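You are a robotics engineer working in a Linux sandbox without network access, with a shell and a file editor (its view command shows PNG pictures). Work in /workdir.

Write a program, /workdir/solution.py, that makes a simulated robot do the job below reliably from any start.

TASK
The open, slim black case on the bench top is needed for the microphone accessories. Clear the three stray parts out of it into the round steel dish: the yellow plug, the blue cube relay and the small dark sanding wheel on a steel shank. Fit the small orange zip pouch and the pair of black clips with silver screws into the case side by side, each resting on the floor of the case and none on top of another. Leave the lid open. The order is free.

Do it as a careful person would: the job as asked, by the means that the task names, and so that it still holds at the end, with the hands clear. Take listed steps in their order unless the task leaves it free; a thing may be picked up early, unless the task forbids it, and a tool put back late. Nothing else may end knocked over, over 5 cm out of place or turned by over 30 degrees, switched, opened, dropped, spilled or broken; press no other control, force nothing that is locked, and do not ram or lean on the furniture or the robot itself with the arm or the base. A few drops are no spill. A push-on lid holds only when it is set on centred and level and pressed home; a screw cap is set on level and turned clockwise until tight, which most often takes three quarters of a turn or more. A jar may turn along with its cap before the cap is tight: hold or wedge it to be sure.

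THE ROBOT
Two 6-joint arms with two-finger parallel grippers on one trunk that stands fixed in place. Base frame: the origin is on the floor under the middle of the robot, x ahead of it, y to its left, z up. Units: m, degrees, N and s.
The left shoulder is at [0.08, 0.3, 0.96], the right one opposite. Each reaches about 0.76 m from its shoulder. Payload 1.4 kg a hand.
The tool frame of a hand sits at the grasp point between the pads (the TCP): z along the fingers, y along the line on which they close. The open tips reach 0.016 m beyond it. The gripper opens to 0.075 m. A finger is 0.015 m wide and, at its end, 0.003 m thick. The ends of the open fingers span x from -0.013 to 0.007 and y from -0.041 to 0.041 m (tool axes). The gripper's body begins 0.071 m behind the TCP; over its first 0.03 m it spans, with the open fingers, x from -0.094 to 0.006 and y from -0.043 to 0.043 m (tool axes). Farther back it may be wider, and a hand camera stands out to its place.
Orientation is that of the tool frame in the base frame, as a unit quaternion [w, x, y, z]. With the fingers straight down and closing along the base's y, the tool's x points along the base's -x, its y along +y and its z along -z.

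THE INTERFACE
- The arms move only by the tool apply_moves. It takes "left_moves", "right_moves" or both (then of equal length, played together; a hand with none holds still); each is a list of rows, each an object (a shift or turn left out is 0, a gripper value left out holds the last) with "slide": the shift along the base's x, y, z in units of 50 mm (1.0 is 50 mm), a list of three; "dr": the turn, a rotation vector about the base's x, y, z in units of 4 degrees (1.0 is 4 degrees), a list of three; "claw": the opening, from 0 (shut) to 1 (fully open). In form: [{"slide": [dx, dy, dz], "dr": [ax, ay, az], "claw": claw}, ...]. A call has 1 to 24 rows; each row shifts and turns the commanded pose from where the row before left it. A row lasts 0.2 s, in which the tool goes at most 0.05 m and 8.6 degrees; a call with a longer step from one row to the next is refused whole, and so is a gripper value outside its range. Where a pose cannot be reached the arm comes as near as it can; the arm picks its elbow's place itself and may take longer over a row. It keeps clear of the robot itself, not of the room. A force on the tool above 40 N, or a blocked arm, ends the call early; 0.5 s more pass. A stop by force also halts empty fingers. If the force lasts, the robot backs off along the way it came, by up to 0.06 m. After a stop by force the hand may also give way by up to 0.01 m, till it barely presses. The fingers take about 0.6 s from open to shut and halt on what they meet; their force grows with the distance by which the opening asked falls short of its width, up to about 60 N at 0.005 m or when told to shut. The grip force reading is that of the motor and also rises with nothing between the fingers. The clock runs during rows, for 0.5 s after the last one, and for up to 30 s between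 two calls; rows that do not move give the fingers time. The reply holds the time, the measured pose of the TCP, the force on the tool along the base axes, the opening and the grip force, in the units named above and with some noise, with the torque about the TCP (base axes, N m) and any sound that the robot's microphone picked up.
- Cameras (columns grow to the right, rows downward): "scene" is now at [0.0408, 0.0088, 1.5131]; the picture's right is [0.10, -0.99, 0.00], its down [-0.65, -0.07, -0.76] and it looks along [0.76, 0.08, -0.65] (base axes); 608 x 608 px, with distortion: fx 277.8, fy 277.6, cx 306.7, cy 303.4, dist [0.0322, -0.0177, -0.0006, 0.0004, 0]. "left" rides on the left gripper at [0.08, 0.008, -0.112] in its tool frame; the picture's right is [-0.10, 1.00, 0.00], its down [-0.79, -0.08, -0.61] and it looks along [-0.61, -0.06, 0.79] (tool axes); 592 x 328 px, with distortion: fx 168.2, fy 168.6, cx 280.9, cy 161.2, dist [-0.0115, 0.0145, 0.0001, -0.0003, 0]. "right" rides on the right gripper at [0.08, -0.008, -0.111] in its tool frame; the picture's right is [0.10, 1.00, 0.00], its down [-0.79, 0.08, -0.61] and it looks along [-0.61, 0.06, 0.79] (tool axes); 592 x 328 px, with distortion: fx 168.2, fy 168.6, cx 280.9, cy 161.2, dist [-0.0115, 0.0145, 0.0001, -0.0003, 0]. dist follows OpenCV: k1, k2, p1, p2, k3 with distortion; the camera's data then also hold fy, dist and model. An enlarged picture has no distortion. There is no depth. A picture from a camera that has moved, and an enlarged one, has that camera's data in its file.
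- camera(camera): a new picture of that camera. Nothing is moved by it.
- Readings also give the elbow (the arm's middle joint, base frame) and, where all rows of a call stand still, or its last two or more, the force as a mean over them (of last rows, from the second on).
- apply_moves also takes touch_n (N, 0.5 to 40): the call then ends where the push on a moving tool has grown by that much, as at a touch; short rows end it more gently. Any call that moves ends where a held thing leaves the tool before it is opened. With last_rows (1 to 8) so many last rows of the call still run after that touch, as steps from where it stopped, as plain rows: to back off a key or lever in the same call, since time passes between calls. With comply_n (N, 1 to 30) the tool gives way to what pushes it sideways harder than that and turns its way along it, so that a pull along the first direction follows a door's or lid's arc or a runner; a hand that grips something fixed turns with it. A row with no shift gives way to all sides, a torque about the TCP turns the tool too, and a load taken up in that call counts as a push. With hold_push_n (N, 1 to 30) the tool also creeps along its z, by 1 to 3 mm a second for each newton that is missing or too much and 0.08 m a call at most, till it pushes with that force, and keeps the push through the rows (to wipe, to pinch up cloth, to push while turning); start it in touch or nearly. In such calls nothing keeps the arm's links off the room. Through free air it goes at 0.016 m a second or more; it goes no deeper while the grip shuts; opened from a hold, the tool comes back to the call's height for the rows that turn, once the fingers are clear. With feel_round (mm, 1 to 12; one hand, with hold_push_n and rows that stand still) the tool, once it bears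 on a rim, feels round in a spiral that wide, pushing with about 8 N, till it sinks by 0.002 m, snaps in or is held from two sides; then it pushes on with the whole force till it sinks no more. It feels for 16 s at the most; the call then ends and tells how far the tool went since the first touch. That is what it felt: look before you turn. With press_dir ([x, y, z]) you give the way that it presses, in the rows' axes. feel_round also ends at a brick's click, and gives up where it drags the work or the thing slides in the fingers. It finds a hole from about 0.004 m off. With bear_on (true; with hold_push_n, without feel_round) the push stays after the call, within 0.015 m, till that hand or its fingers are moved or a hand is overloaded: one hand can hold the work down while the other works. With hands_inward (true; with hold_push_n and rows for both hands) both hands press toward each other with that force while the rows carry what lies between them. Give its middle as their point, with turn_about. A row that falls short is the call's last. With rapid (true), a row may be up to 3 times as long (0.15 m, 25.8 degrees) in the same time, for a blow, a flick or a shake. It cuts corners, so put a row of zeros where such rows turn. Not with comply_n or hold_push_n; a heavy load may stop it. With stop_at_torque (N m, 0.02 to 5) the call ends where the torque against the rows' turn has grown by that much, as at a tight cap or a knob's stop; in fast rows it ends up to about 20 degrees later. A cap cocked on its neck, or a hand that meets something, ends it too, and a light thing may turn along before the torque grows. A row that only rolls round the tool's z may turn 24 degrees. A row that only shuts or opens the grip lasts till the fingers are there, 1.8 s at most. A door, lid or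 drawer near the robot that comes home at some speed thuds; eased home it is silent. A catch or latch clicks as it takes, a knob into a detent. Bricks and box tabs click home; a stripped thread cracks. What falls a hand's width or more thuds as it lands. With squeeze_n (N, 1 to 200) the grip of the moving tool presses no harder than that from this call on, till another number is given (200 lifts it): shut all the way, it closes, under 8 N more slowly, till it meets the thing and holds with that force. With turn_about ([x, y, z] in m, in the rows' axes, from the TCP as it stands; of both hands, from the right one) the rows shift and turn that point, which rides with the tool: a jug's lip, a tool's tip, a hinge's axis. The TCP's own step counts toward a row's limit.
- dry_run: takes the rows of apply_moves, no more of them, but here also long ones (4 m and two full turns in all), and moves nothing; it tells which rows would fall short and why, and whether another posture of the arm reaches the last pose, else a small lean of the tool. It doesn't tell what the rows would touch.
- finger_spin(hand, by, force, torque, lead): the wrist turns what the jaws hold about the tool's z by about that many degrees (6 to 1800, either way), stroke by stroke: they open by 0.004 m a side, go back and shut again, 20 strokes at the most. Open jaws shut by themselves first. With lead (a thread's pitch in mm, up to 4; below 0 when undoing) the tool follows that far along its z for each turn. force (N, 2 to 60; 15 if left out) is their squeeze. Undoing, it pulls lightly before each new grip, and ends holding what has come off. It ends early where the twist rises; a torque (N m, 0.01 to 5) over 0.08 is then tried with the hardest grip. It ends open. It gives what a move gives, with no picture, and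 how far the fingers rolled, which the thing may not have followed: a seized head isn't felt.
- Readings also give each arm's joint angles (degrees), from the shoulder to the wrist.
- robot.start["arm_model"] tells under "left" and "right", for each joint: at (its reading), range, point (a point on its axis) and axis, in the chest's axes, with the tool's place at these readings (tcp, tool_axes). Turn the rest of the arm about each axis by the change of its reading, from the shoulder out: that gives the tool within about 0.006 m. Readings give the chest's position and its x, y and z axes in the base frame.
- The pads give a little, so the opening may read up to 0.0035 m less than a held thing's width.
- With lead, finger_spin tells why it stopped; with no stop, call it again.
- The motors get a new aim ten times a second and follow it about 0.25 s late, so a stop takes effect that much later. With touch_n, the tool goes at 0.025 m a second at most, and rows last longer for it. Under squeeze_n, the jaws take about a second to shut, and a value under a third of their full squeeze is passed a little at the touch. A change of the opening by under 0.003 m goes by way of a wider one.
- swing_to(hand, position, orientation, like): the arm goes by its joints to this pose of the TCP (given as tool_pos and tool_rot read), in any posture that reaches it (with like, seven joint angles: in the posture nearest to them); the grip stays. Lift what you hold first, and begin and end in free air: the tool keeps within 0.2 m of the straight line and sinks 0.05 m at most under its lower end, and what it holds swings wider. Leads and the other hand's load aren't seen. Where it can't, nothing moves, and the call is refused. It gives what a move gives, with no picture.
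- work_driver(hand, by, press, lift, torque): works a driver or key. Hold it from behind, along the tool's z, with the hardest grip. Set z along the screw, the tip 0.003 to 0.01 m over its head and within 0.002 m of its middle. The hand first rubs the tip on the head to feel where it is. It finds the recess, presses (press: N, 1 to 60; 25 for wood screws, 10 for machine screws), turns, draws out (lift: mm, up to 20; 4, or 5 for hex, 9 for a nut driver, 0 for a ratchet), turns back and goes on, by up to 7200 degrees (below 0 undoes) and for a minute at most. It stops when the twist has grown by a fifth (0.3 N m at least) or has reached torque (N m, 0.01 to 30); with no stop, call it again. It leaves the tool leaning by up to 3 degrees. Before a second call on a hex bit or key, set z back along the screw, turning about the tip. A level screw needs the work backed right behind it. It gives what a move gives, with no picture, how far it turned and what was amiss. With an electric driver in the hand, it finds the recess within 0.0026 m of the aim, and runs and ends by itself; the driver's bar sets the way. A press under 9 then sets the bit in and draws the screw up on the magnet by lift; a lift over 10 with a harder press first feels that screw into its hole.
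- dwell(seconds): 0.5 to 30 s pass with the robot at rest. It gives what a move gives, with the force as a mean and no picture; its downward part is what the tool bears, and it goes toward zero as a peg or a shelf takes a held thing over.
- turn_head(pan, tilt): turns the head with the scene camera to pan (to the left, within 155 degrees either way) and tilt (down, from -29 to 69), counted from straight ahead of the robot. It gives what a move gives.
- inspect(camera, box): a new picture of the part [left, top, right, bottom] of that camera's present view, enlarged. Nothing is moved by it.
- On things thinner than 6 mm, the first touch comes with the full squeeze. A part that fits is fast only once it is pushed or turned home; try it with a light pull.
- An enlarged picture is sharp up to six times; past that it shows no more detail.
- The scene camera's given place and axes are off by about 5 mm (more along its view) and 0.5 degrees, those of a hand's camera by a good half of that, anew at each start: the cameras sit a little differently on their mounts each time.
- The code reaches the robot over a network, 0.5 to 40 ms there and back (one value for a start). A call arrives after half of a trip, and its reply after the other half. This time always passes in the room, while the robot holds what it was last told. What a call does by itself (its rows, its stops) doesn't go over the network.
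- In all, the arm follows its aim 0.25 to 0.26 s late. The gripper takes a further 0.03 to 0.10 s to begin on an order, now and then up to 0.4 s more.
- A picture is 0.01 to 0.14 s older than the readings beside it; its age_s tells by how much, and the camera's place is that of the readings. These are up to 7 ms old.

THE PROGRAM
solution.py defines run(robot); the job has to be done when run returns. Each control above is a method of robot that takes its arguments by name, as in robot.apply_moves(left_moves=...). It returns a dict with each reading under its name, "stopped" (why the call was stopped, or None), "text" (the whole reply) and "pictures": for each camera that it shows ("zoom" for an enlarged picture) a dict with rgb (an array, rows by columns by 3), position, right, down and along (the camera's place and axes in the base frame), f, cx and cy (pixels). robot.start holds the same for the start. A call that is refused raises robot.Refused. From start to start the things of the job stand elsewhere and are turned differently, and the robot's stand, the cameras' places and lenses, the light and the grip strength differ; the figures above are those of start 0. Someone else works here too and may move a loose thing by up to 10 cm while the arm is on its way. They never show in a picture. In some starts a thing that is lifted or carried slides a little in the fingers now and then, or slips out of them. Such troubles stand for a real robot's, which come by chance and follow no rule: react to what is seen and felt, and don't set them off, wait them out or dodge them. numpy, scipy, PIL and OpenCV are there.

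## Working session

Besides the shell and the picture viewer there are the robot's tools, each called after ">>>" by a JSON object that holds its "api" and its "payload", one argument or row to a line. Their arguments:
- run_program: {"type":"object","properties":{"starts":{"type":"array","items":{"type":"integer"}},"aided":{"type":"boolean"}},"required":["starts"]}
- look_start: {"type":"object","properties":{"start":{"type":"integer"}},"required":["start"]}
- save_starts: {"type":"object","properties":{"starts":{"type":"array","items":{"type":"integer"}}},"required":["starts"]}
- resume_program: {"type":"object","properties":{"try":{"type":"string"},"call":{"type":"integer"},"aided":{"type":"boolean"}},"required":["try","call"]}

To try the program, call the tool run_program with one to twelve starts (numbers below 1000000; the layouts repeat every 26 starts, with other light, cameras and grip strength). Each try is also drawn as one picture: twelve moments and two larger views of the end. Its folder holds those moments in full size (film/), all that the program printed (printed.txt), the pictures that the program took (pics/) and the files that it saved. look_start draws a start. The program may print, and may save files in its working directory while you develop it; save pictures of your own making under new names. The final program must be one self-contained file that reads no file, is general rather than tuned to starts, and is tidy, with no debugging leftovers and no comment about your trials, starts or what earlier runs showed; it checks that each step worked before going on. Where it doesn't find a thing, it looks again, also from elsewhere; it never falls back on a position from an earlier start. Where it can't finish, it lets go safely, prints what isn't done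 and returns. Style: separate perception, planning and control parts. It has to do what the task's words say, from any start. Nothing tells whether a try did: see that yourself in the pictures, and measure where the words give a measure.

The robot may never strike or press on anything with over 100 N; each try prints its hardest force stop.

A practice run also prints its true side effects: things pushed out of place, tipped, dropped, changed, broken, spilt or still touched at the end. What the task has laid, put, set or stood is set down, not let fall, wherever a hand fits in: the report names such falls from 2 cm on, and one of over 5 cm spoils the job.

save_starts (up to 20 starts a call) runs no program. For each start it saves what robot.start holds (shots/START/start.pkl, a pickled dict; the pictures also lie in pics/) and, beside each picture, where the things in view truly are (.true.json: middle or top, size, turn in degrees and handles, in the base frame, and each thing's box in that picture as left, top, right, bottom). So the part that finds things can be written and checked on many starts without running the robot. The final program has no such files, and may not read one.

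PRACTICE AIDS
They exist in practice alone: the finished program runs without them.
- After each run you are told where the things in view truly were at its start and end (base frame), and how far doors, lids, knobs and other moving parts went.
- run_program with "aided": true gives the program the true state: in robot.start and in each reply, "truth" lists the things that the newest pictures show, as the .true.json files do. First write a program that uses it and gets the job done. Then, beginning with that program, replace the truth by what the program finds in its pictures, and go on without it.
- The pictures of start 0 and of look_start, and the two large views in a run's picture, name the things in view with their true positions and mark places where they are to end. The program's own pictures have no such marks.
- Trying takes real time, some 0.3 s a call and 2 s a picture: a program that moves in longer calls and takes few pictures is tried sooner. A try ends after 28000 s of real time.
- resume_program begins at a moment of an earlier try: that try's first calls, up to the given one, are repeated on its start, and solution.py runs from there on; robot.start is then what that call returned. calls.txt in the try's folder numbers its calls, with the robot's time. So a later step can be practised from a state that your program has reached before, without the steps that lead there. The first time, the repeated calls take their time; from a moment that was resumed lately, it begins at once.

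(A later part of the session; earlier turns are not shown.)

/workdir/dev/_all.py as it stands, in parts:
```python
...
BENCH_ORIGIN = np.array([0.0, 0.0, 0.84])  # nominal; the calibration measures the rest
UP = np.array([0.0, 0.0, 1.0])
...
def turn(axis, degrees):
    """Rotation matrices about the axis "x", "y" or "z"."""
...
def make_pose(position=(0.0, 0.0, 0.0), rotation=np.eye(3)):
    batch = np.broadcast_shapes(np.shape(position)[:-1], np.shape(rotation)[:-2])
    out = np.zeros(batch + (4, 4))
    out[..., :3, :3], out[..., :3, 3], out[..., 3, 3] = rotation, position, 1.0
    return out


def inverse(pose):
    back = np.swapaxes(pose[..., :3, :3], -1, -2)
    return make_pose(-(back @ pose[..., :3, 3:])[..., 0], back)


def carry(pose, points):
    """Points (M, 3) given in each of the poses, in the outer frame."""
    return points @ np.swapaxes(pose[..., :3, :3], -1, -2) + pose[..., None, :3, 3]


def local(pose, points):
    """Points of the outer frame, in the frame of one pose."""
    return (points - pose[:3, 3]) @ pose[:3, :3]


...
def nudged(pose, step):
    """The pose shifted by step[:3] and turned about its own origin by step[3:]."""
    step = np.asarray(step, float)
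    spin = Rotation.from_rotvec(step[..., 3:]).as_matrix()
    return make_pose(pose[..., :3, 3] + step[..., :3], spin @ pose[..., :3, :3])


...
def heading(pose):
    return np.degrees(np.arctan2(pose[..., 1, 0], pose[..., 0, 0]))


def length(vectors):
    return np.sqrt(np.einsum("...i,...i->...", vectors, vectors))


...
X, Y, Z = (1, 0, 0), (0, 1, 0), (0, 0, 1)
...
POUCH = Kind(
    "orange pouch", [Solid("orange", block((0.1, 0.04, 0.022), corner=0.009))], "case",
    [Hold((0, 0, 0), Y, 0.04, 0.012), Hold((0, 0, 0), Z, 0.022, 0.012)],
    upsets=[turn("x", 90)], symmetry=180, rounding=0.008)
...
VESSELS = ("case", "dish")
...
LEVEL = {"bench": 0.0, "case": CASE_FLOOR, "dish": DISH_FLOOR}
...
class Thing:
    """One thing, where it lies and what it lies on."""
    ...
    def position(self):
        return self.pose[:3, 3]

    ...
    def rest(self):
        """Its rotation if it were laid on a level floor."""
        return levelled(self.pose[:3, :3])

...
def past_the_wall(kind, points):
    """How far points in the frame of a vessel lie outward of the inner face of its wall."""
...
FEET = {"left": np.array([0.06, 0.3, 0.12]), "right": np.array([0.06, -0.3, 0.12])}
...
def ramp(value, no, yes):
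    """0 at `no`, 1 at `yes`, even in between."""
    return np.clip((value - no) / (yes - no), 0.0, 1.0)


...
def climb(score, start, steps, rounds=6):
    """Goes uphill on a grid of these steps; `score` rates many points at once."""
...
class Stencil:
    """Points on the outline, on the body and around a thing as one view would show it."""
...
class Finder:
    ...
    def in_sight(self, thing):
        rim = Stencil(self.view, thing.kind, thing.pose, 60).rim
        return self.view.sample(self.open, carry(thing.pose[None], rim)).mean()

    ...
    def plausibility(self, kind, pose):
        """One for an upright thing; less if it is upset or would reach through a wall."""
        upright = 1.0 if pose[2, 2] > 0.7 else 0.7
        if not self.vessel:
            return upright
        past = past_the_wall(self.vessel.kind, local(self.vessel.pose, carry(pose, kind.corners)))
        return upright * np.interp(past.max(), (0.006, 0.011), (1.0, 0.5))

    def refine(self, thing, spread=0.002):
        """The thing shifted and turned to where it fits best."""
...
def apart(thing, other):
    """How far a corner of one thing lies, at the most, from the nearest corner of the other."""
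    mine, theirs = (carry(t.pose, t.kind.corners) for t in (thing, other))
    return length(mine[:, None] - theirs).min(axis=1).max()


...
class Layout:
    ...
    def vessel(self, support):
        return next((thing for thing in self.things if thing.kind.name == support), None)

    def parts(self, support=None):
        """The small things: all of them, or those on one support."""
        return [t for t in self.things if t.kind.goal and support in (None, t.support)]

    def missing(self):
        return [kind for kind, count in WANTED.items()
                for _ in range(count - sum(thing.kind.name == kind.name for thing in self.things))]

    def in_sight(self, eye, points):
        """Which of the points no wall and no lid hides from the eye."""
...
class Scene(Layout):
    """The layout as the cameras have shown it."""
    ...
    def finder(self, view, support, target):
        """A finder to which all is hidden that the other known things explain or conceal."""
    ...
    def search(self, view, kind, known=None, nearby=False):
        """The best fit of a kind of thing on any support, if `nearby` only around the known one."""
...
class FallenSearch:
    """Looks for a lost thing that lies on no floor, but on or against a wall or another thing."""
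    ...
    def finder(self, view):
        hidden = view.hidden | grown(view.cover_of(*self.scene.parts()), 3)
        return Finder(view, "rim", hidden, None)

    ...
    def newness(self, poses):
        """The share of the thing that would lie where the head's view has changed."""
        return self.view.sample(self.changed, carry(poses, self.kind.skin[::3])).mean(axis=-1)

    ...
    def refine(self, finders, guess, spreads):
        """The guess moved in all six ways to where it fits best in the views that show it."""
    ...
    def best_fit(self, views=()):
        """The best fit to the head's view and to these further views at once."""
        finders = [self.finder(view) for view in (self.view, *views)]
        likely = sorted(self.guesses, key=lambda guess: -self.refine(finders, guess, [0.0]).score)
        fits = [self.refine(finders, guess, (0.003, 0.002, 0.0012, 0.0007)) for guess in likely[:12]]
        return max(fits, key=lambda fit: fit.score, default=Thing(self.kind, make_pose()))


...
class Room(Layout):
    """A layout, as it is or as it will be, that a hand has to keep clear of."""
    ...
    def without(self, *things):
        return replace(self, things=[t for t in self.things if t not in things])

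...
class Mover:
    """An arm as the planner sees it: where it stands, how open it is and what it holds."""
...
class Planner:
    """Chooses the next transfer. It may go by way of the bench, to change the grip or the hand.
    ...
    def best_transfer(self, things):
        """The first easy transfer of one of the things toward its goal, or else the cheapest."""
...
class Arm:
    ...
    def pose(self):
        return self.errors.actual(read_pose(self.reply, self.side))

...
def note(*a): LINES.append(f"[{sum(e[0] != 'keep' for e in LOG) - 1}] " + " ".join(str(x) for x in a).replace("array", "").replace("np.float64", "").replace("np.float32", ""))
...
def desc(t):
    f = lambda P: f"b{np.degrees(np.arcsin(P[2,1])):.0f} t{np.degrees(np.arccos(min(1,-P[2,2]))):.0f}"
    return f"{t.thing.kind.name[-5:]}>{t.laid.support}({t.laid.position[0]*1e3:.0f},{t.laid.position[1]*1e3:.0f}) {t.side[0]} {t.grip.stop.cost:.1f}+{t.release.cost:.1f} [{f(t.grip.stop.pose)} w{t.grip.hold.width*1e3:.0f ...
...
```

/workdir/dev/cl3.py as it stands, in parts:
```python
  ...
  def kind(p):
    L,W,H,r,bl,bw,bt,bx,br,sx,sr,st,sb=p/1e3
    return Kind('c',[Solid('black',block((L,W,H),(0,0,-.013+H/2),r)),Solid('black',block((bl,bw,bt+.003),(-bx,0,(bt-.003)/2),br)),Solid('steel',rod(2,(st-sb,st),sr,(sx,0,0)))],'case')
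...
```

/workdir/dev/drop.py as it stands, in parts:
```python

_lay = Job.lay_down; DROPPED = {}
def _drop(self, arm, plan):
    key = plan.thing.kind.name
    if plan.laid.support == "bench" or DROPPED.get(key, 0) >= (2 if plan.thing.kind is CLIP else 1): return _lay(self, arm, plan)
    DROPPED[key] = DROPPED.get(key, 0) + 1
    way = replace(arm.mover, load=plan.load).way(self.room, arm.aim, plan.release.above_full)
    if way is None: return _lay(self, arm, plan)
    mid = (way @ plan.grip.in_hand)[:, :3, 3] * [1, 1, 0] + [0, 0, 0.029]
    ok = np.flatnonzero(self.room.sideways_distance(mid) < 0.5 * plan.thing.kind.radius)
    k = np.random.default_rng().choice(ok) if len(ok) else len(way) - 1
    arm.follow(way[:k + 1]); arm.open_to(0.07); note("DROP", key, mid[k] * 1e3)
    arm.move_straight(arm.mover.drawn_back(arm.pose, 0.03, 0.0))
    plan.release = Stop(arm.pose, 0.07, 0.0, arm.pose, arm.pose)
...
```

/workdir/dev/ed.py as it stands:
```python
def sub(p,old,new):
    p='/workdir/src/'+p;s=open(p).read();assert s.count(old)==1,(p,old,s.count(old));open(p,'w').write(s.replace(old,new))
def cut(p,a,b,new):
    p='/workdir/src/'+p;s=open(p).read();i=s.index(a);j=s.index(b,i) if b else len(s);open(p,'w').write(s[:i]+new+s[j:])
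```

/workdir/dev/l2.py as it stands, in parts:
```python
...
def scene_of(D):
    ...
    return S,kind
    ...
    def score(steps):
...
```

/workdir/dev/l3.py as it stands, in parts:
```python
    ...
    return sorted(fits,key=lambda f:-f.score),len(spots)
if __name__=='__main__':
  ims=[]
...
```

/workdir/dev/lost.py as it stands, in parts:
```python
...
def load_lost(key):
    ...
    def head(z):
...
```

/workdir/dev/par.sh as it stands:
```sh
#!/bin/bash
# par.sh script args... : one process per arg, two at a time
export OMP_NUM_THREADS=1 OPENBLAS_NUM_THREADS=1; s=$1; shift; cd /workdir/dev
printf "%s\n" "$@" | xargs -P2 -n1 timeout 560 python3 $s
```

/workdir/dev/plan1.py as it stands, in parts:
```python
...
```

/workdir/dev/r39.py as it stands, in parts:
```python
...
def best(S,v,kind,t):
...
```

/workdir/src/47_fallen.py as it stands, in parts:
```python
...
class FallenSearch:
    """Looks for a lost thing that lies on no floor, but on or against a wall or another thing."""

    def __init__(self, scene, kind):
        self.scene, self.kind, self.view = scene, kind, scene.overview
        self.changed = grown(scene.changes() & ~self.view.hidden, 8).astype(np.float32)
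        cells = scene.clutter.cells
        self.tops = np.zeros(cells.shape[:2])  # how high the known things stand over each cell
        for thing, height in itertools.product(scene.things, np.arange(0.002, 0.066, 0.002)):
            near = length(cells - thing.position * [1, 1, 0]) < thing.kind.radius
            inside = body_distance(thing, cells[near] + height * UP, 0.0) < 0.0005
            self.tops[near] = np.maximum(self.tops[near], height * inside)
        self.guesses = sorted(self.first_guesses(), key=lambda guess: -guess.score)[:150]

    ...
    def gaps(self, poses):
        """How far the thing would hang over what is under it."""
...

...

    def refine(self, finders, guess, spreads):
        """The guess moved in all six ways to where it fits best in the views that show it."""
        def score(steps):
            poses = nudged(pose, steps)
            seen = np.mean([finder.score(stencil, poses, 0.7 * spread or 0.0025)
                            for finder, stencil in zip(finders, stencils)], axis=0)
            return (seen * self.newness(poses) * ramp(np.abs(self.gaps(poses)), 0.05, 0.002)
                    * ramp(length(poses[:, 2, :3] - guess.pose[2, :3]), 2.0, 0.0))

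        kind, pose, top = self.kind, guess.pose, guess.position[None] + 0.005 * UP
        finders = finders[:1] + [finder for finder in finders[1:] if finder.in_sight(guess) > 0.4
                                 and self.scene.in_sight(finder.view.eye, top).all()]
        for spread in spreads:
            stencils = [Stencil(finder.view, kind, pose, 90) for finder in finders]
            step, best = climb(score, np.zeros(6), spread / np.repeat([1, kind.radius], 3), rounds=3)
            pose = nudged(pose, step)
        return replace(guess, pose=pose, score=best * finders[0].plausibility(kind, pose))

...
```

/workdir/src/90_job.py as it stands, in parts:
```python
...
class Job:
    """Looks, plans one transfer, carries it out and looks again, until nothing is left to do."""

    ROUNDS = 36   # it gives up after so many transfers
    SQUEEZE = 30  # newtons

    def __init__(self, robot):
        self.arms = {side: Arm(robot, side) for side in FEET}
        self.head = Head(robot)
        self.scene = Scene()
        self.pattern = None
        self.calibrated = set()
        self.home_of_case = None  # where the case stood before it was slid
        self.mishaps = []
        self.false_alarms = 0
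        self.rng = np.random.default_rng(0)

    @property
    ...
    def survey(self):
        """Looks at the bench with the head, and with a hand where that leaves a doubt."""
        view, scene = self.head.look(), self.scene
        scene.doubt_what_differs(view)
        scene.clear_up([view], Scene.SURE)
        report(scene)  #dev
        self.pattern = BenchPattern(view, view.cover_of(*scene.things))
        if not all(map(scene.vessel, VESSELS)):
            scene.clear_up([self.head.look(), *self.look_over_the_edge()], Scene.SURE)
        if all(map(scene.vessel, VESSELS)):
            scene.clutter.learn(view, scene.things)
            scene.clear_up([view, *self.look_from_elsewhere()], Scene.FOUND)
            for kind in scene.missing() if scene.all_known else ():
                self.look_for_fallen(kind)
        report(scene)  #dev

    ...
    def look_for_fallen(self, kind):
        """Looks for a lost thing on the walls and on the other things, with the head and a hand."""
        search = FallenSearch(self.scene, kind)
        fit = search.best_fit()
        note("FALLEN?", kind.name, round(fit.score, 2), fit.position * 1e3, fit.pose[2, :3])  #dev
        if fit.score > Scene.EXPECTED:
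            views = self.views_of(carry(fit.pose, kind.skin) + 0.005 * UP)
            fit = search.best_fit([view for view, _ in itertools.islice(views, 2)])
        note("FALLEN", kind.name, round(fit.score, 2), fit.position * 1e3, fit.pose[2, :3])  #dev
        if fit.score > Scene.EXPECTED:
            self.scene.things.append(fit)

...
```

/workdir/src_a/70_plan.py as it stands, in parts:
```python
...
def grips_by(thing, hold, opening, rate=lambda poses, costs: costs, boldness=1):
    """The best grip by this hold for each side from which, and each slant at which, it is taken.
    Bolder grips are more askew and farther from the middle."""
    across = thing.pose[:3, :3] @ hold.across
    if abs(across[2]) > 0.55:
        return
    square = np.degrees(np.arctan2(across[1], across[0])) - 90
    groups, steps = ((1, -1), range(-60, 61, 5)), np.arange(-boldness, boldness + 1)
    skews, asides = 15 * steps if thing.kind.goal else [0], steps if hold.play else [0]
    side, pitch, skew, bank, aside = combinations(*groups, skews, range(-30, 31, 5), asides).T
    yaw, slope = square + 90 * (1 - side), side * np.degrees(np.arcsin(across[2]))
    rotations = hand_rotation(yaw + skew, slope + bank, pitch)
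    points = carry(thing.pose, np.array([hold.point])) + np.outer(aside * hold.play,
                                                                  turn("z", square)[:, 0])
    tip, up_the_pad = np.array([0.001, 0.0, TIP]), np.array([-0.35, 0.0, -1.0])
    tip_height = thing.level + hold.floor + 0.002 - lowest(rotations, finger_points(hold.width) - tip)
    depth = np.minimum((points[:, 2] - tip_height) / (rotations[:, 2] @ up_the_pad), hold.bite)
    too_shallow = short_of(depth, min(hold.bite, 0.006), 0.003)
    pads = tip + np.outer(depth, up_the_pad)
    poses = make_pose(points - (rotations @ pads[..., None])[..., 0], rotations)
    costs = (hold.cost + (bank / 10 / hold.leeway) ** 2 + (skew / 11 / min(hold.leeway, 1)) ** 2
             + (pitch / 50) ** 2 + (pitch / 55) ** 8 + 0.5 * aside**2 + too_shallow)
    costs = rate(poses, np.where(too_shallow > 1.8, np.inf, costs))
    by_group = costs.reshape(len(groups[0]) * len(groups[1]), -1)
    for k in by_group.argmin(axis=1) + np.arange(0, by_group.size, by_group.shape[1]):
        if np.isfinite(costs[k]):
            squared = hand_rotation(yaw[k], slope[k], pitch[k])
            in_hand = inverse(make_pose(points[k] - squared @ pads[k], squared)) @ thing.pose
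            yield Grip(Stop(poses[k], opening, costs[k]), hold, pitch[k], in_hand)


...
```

View /workdir/v/a.png

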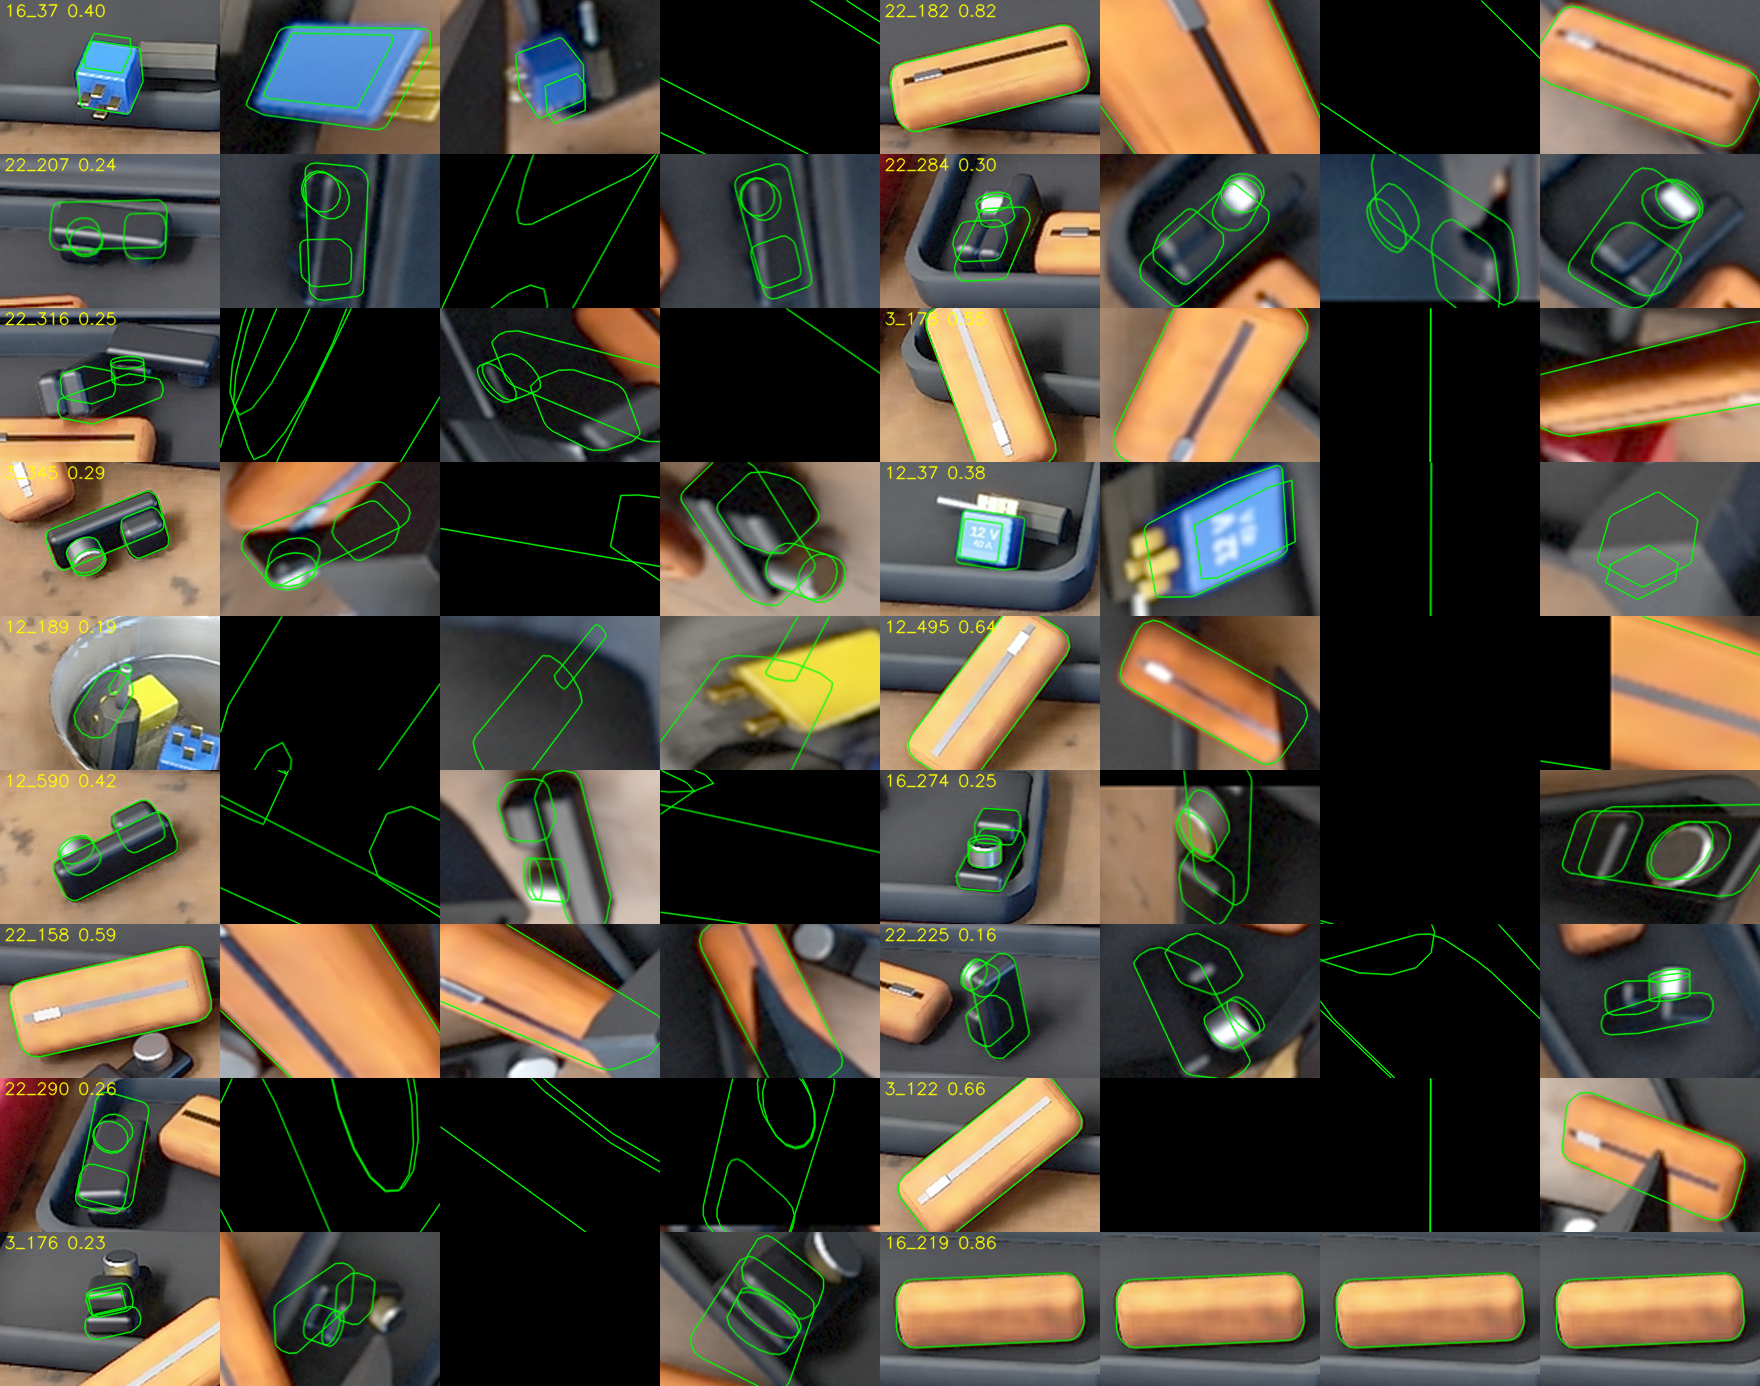

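```bash
cd /workdir && cat > dev/e.py <<'EOF'
from ed import *
sub('70_plan.py','if abs(across[2]) > 0.55:','if abs(across[2]) > 0.75:')
EOF
cd dev && python3 e.py && cat > l6.py <<'EOF'
from l2 import *
for key in sys.argv[1:]:
    D=load_lost(key);v=D['view'];S,kind=scene_of(D);X=FallenSearch(S,kind);F=[X.finder(w) for w in [v]+D['wide']]
    print(key,D['truth'])
    if kind is POUCH:
        f=X.best_fit(D['wide']);R=Room(S.things+[f],S.clutter,[]);P=Planner([Mover(s,make_pose()) for s in FEET],R,v.eye,np.random.default_rng(0));p=P.best_transfer([f]);print(p and desc(p))
        R=R.without(*R.parts('bench'));P.room=R;p=P.best_transfer([f]);print(p and desc(p));continue
    for i,g in enumerate(X.guesses):
        d=min(length(np.array(t[0])-BENCH_ORIGIN-g.position) for t in D['truth'])
        if d<.007 or i<4:
            r=X.refine(F,g,(.003,.002,.0012,.0007))
            print(i,round(d*1e3),g.pose[2,:3],round(heading(g.pose)),f'{g.score:.2f} new {X.newness(g.pose[None])[0]:.2f} multi {X.refine(F,g,[0.]).score:.2f} ref {r.score:.2f}',[round(float(f.in_sight(g)),1) for f in F],[round(float(f.score(Stencil(f.view,kind,r.pose,90),r.pose[None],.0005)[0]),2) for f in F])
EOF
./par.sh l6.py 018_start3_176 018_start12_189 018_start22_158
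```

```text
018_start12_189 [([0.587, -0.062, 0.891], -17.0, 90)]
0 31 [ 0.23 -0.7   0.68] 162 0.19 new 1.00 multi 0.09 ref 0.12 [0.8, 0.0, 0.0, 0.5] [0.28, 0.0, 0.0, 0.05]
1 29 [ 0.25 -0.49  0.83] 160 0.19 new 1.00 multi 0.12 ref 0.16 [0.8, 0.0, 0.0, 0.5] [0.28, 0.0, 0.0, 0.05]
2 26 [0.87 0.5  0.  ] 162 0.18 new 1.00 multi 0.05 ref 0.11 [0.9, 0.0, 0.0, 0.7] [0.3, 0.0, 0.0, -0.02]
3 26 [0.87 0.5  0.  ] 174 0.18 new 1.00 multi 0.05 ref 0.13 [0.8, 0.0, 0.0, 0.7] [0.21, 0.0, 0.0, -0.02]
018_start22_158 [([0.575, 0.283, 0.867], 103.0, 41), ([0.79, 0.58, 0.866], -88.0, 0)]
None
None
018_start3_176 [([0.63, 0.285, 0.876], 7.0, 17), ([0.55, 0.131, 0.853], -109.0, 0)]
0 24 [ 0.68 -0.23  0.7 ] -162 0.22 new 0.92 multi 0.10 ref 0.25 [1.0, 0.4, 0.0, 0.6] [0.31, 0.05, 0.0, 0.24]
1 25 [-0.68  0.23  0.7 ] 18 0.21 new 0.97 multi 0.06 ref 0.10 [1.0, 0.6, 0.0, 0.7] [0.27, 0.1, 0.0, 0.03]
2 73 [ 0.25 -0.49 -0.83] -52 0.20 new 1.00 multi 0.05 ref 0.07 [0.5, 0.8, 0.0, 0.7] [0.29, 0.0, 0.0, 0.0]
3 25 [-0.71  0.71  0.  ] 18 0.20 new 0.97 multi 0.07 ref 0.10 [1.0, 0.4, 0.0, 0.7] [0.18, 0.01, 0.0, 0.11]
12 4 [-0.26  0.    0.97] 0 0.18 new 0.97 multi 0.15 ref 0.22 [1.0, 0.8, 0.0, 1.0] [0.31, 0.27, 0.0, 0.19]
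14 4 [-0.26  0.   -0.97] 12 0.17 new 0.91 multi 0.10 ref 0.14 [1.0, 0.7, 0.0, 0.8] [0.18, 0.17, 0.0, 0.29]
19 4 [-0.26  0.    0.97] 12 0.17 new 0.99 multi 0.14 ref 0.22 [1.0, 0.8, 0.0, 0.9] [0.31, 0.27, 0.0, 0.16]
44 4 [ 0.26  0.   -0.97] -168 0.15 new 0.91 multi 0.11 ref 0.18 [1.0, 0.7, 0.0, 0.9] [0.17, 0.21, 0.0, 0.47]
65 7 [ 0.    0.87 -0.5 ] 96 0.14 new 0.74 multi 0.05 ref 0.06 [0.9, 0.8, 0.0, 0.9] [0.19, 0.08, 0.0, 0.09]
91 4 [ 0.26  0.   -0.97] -156 0.13 new 0.91 multi 0.07 ref 0.19 [1.0, 0.7, 0.0, 0.8] [0.18, 0.2, 0.0, 0.46]
98 2 [-0.26  0.   -0.97] 0 0.13 new 0.94 multi 0.10 ref 0.17 [1.0, 0.7, 0.0, 0.8] [0.27, 0.1, 0.0, 0.41]
108 7 [ 0.   -0.71 -0.71] -84 0.13 new 0.76 multi 0.05 ref 0.07 [0.9, 0.8, 0.0, 0.8] [0.24, 0.15, 0.0, 0.08]
115 4 [0.26 0.   0.97] -168 0.13 new 0.91 multi 0.12 ref 0.20 [1.0, 0.8, 0.0, 0.9] [0.24, 0.18, 0.0, 0.24]
117 7 [-0.26  0.   -0.97] 24 0.13 new 0.94 multi 0.05 ref 0.17 [1.0, 0.7, 0.0, 0.6] [0.27, 0.12, 0.0, 0.39]
123 6 [-0.26  0.93 -0.26] 2 0.13 new 0.96 multi 0.05 ref 0.10 [1.0, 0.6, 0.0, 0.8] [0.16, 0.1, 0.0, 0.21]
130 6 [-0.25  0.83 -0.49] 88 0.13 new 0.88 multi 0.06 ref 0.07 [1.0, 0.7, 0.0, 0.8] [0.2, 0.06, 0.0, 0.1]
131 6 [-0.25  0.83 -0.49] 64 0.13 new 0.88 multi 0.05 ref 0.08 [1.0, 0.8, 0.0, 0.8] [0.24, 0.06, 0.0, 0.09]
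134 7 [-0.26  0.97  0.  ] 12 0.13 new 0.92 multi 0.06 ref 0.09 [1.0, 0.8, 0.0, 0.9] [0.18, 0.06, 0.0, 0.19]
142 6 [-0.25  0.83 -0.49] 76 0.13 new 0.88 multi 0.06 ref 0.07 [1.0, 0.8, 0.0, 0.8] [0.19, 0.05, 0.0, 0.11]
```

```bash
cd /workdir && cat > dev/e.py <<'EOF'
from ed import *
sub('70_plan.py','''    across = thing.pose[:3, :3] @ hold.across
    if abs(across[2]) > 0.75:
        return
''','''    level = make_pose(thing.position, thing.rest)
    lean, across = thing.pose @ inverse(level), thing.rest @ hold.across
    if abs(across[2]) > 0.55:
        return
''')
sub('70_plan.py','''    points = carry(thing.pose, np.array([hold.point])) + np.outer(aside * hold.play,
                                                                  turn("z", square)[:, 0])
''','''    points = carry(level, np.array([hold.point])) + np.outer(aside * hold.play, turn("z", square)[:, 0])
''')
sub('70_plan.py','''    poses = make_pose(points - (rotations @ pads[..., None])[..., 0], rotations)
''','''    poses = lean @ make_pose(points - (rotations @ pads[..., None])[..., 0], rotations)
''')
sub('70_plan.py','squared @ pads[k], squared)) @ thing.pose','squared @ pads[k], squared)) @ level')
cut('47_fallen.py','    def refine(self, finders, guess, spreads):',None,'''    def scorer(self, finders, guess, pose, blur):
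        """Rates steps from a pose near the guess by all views at once and by how it would rest."""
        def score(steps):
            poses = nudged(pose, steps)
            seen = np.mean([finder.score(stencil, poses, blur) * finder.plausibility(self.kind, pose)
                            for finder, stencil in zip(finders, stencils)], axis=0)
            return (seen * self.newness(poses) * ramp(np.abs(self.gaps(poses)), 0.05, 0.002)
                    * ramp(length(poses[:, 2, :3] - guess.pose[2, :3]), 2.0, 0.0))

        stencils = [Stencil(finder.view, self.kind, pose, 90) for finder in finders]
        return score

    def refine(self, finders, guess):
        """The guess shifted and turned, in all six ways, to where it fits best."""
        pose, freedom = guess.pose, 1 / np.repeat([1, self.kind.radius], 3)
        for spread in (0.003, 0.002, 0.0012, 0.0007):
            step, score = climb(self.scorer(finders, guess, pose, 0.7 * spread), np.zeros(6),
                                spread * freedom, rounds=3)
            pose = nudged(pose, step)
        return replace(guess, pose=pose, score=score)

    def best_fit(self, views=()):
        """The best fit to the head's view and to these further views."""
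        def promise(guess):
            return self.scorer(finders, guess, guess.pose, 0.0025)(np.zeros((1, 6)))[0]

        finders = [self.finder(view) for view in (self.view, *views)]
        fits = [self.refine(finders, guess) for guess in sorted(self.guesses, key=promise)[-12:]]
        return max(fits, key=lambda fit: fit.score, default=Thing(self.kind, make_pose()))


''')
sub('47_fallen.py','''or another thing."""

''','''or another thing."""

    FOUND = 0.09  # the score from which a fit counts

''')
s=open('/workdir/src/90_job.py').read().replace('fit.score > Scene.EXPECTED','fit.score > search.FOUND');open('/workdir/src/90_job.py','w').write(s)
EOF
cd dev && python3 e.py && cat > l5.py <<'EOF'
from l2 import *
def fallen(S,kind,views):
    X=FallenSearch(S,kind);f=X.best_fit();s0=round(float(f.score),2)
    views=[w for w in views[1:] if X.finder(w).in_sight(f)>.35 and S.in_sight(w.eye,f.position[None]+.005*UP).all()];f=X.best_fit(views)
    R=Room(S.things+[f],S.clutter,[]);P=Planner([Mover(s,make_pose()) for s in FEET],R,S.overview.eye,np.random.default_rng(0));p=P.best_transfer([f])
    return [f],(p and desc(p),len(views),s0)
exec(open('l3.py').read().split("if __name__=='__main__':")[1].replace('\n  ','\n'))
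EOF
time ./par.sh l5.py 0 1
```

```text
013_start16_37 blue relay ('relay>dish(567,-52) l 0.8+1.2 [b4 t30 w28|b2 t38]', 2, 0.46) 0 6s 0.40 [] tilt 5 (90, array([ 1., -2.,  2.]))
013_start22_182 orange pouch ('pouch>case(661,203) l 1.5+2.0 [b-0 t40 w40|b10 t43]', 2, 0.81) 0 13s 0.82 [] tilt 0 (0, array([-5.,  3.,  0.]))
013_start22_284 black clip (' clip>case(665,351) l 3.2+0.7 [b-0 t30 w26|b-2 t41]', 2, 0.28) 0 21s 0.30 [] tilt 15 (90, array([-8.,  6.,  1.]))
013_start22_207 black clip (' clip>case(671,326) l 4.0+0.8 [b-5 t50 w60|b3 t38]', 2, 0.28) 0 38s 0.24 [] tilt 165 (176, array([-0.,  6.,  1.]))
013_start3_178 orange pouch ('pouch>case(656,300) l 0.3+3.4 [b-19 t38 w40|b23 t23]', 2, 0.65) 0 12s 0.55 [] tilt 32 (30, array([4., 0., 1.]))
018_start12_37 blue relay ('relay>bench(498,56) l 1.6+4.4 [b4 t35 w28|b2 t11]', 1, 0.15) 0 8s 0.38 [] tilt 45 (46, array([ 6.,  5., -1.]))
018_start12_495 orange pouch ('pouch>case(673,319) l 0.6+3.2 [b15 t53 w40|b-14 t41]', 2, 0.55) 0 12s 0.57 [] tilt 22 (24, array([7., 3., 1.]))
018_start16_274 black clip (' clip>case(666,293) l 5.4+0.9 [b-8 t35 w26|b5 t52]', 2, 0.4) 0 25s 0.25 [] tilt 21 (20, array([ 1., -1., -1.]))
013_start22_316 black clip (' clip>case(662,161) l 6.6+1.7 [b-12 t36 w26|b2 t52]', 1, 0.37) 0 66s 0.25 [] tilt 28 (100, array([  3., -13.,  -5.]))
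018_start22_225 black clip (' clip>case(635,349) l 1.6+0.9 [b9 t31 w26|b1 t33]', 2, 0.27) 0 18s 0.16 [] tilt 91 (90, array([-3.,  4., -1.]))
018_start3_122 orange pouch ('pouch>case(660,306) l 0.1+3.7 [b25 t26 w40|b19 t23]', 1, 0.62) 0 11s 0.66 [] tilt 34 (28, array([4., 1., 0.]))
013_start3_345 black clip (' clip>case(657,152) l 0.7+0.7 [b-0 t40 w26|b-6 t43]', 1, 0.39) 0 18s 0.29 [] tilt 90 (90, array([ 4., -0.,  1.]))
013_start16_219 orange pouch ('pouch>case(669,147) l 9.2+3.0 [b5 t43 w40|b18 t44]', 0, 0.86) 0 12s 0.86 [] tilt 2 (90, array([-0., -1.,  4.]))
018_start12_189 sanding wheel ('wheel>dish(647,-107) r 43.8+2.1 [b-7 t34 w44|b3 t53]', 1, 0.29) 0 10s 0.19 [] tilt 29 (90, array([ 30.,   7., -12.]))
018_start12_590 black clip (' clip>case(674,349) l 0.7+0.7 [b2 t38 w26|b7 t42]', 1, 0.42) 0 23s 0.23 [] tilt 88 (90, array([8., 5., 1.]))
018_start22_158 orange pouch ('pouch>case(658,204) l 4.6+2.1 [b39 t56 w40|b12 t38]', 3, 0.77) 0 14s 0.59 [] tilt 45 (41, array([-4.,  2.,  0.]))
018_start22_290 black clip (' clip>case(635,349) l 0.9+0.6 [b1 t41 w26|b-1 t38]', 1, 0.37) 0 35s 0.19 [] tilt 89 (90, array([-5.,  1., -1.]))
018_start3_176 black clip (' clip>case(642,157) l 2.6+0.7 [b2 t31 w26|b-3 t51]', 2, 0.39) 0 33s 0.22 [] tilt 24 (17, array([-1.,  0.,  1.]))
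real	4m6.983s
user	6m17.293s
sys	0m1.013s
```

```bash
cd /workdir && cat > dev/e.py <<'EOF'
from ed import *
sub('47_fallen.py','''    def best_fit(self, views=()):''','''    def grounded(self, fit):
        """The fit set down on the floor under it, if it as good as lies flat there."""
        support = next((vessel.kind.name for vessel in map(self.scene.vessel, VESSELS)
                        if past_the_wall(vessel.kind, local(vessel.pose, fit.position)) < 0), "bench")
        position = fit.position + (LEVEL[support] - fit.level) * UP
        flat = replace(fit, pose=make_pose(position, fit.rest), support=support)
        return flat if apart(flat, fit) < 0.005 else fit

    def best_fit(self, views=()):''')
sub('47_fallen.py','''        return max(fits, key=lambda fit: fit.score, default=Thing(self.kind, make_pose()))
''','''        return max(map(self.grounded, fits), key=lambda fit: fit.score,
                   default=Thing(self.kind, make_pose()))
''')
sub('47_fallen.py','"""Looks for a lost thing that lies on no floor, but on or against a wall or another thing."""','"""Looks for a lost thing that may lie in any way, also on or against a wall or another thing."""')
sub('90_job.py','''    ROUNDS = 36   # it gives up after so many transfers
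''','''    ROUNDS = 36   # it gives up after so many transfers,
    SEARCHES = 8  # and on fallen things after so many searches
''')
sub('90_job.py','''        self.false_alarms = 0
        self.rng''','''        self.false_alarms = 0
        self.searches = 0
        self.rng''')
sub('90_job.py','''            for kind in scene.missing() if scene.all_known else ():
                self.look_for_fallen(kind)
''','''            for kind in scene.missing():
                if scene.all_known and self.searches < self.SEARCHES:
                    self.look_for_fallen(kind)
''')
sub('90_job.py','''        search = FallenSearch(self.scene, kind)
''','''        self.searches += 1
        search = FallenSearch(self.scene, kind)
''')
sub('90_job.py','''note("FALLEN", kind.name, round''','''note("FALLEN", kind.name, fit.support, round''')
EOF
cd dev && python3 e.py && cd .. && sed -e 's/DROPPED.get(key, 0) >= (2 if plan.thing.kind is CLIP else 1)/DROPPED.get(key, 0) >= (1 if plan.thing.kind in (CLIP, POUCH, ONE) else 0)/' -e 's/^_lay = Job.lay_down;/ONE = (PLUG, RELAY, WHEEL)[np.random.default_rng().integers(3)]; _lay = Job.lay_down;/' dev/drop.py > dev/drop2.py && cat dev/drop2.py | head -6 && python3 build.py final && python3 dev/lint.py; python3 build.py dev/drop2.py && cd dev && timeout 300 python3 plan1.py 13 | cut -c1-400
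```

```text
ONE = (PLUG, RELAY, WHEEL)[np.random.default_rng().integers(3)]; _lay = Job.lay_down; DROPPED = {}
def _drop(self, arm, plan):
    key = plan.thing.kind.name
    if plan.laid.support == "bench" or DROPPED.get(key, 0) >= (1 if plan.thing.kind in (CLIP, POUCH, ONE) else 0): return _lay(self, arm, plan)
    DROPPED[key] = DROPPED.get(key, 0) + 1
2513 lines
unused [('__init__', 126), ('__init__', 485), ('__init__', 668), ('__init__', 701), ('__init__', 805), ('__init__', 1046), ('__init__', 1147), ('__init__', 1226), ('__init__', 1808), ('__init__', 2030), ('__init__', 2054), ('__init__', 2224)]
undefined {'refusal'}
2587 lines
13 70s UNDONE [] [0.69 0.24] -6 | pouch>b l6 |  clip>b l6 | case>bench(586,238) l 0.8+0.6 [b-5 t21 w9|b-5 t21] h-6 | relay>d l3 | wheel>d l5 |  plug>dish(633,-40) l 2.0+5.3 [b0 t40 w26|b20 t49] | pouch>c l1 |  clip>c l2 |  clip>c l5 | case>bench(689,226) l 0.6+2.2 [b-5 t21 w9|b-5 t21] h-6 ['[-1]    nearer 60.4 12 [(12.5), (12.5), (12.8), (12.8)]']
```

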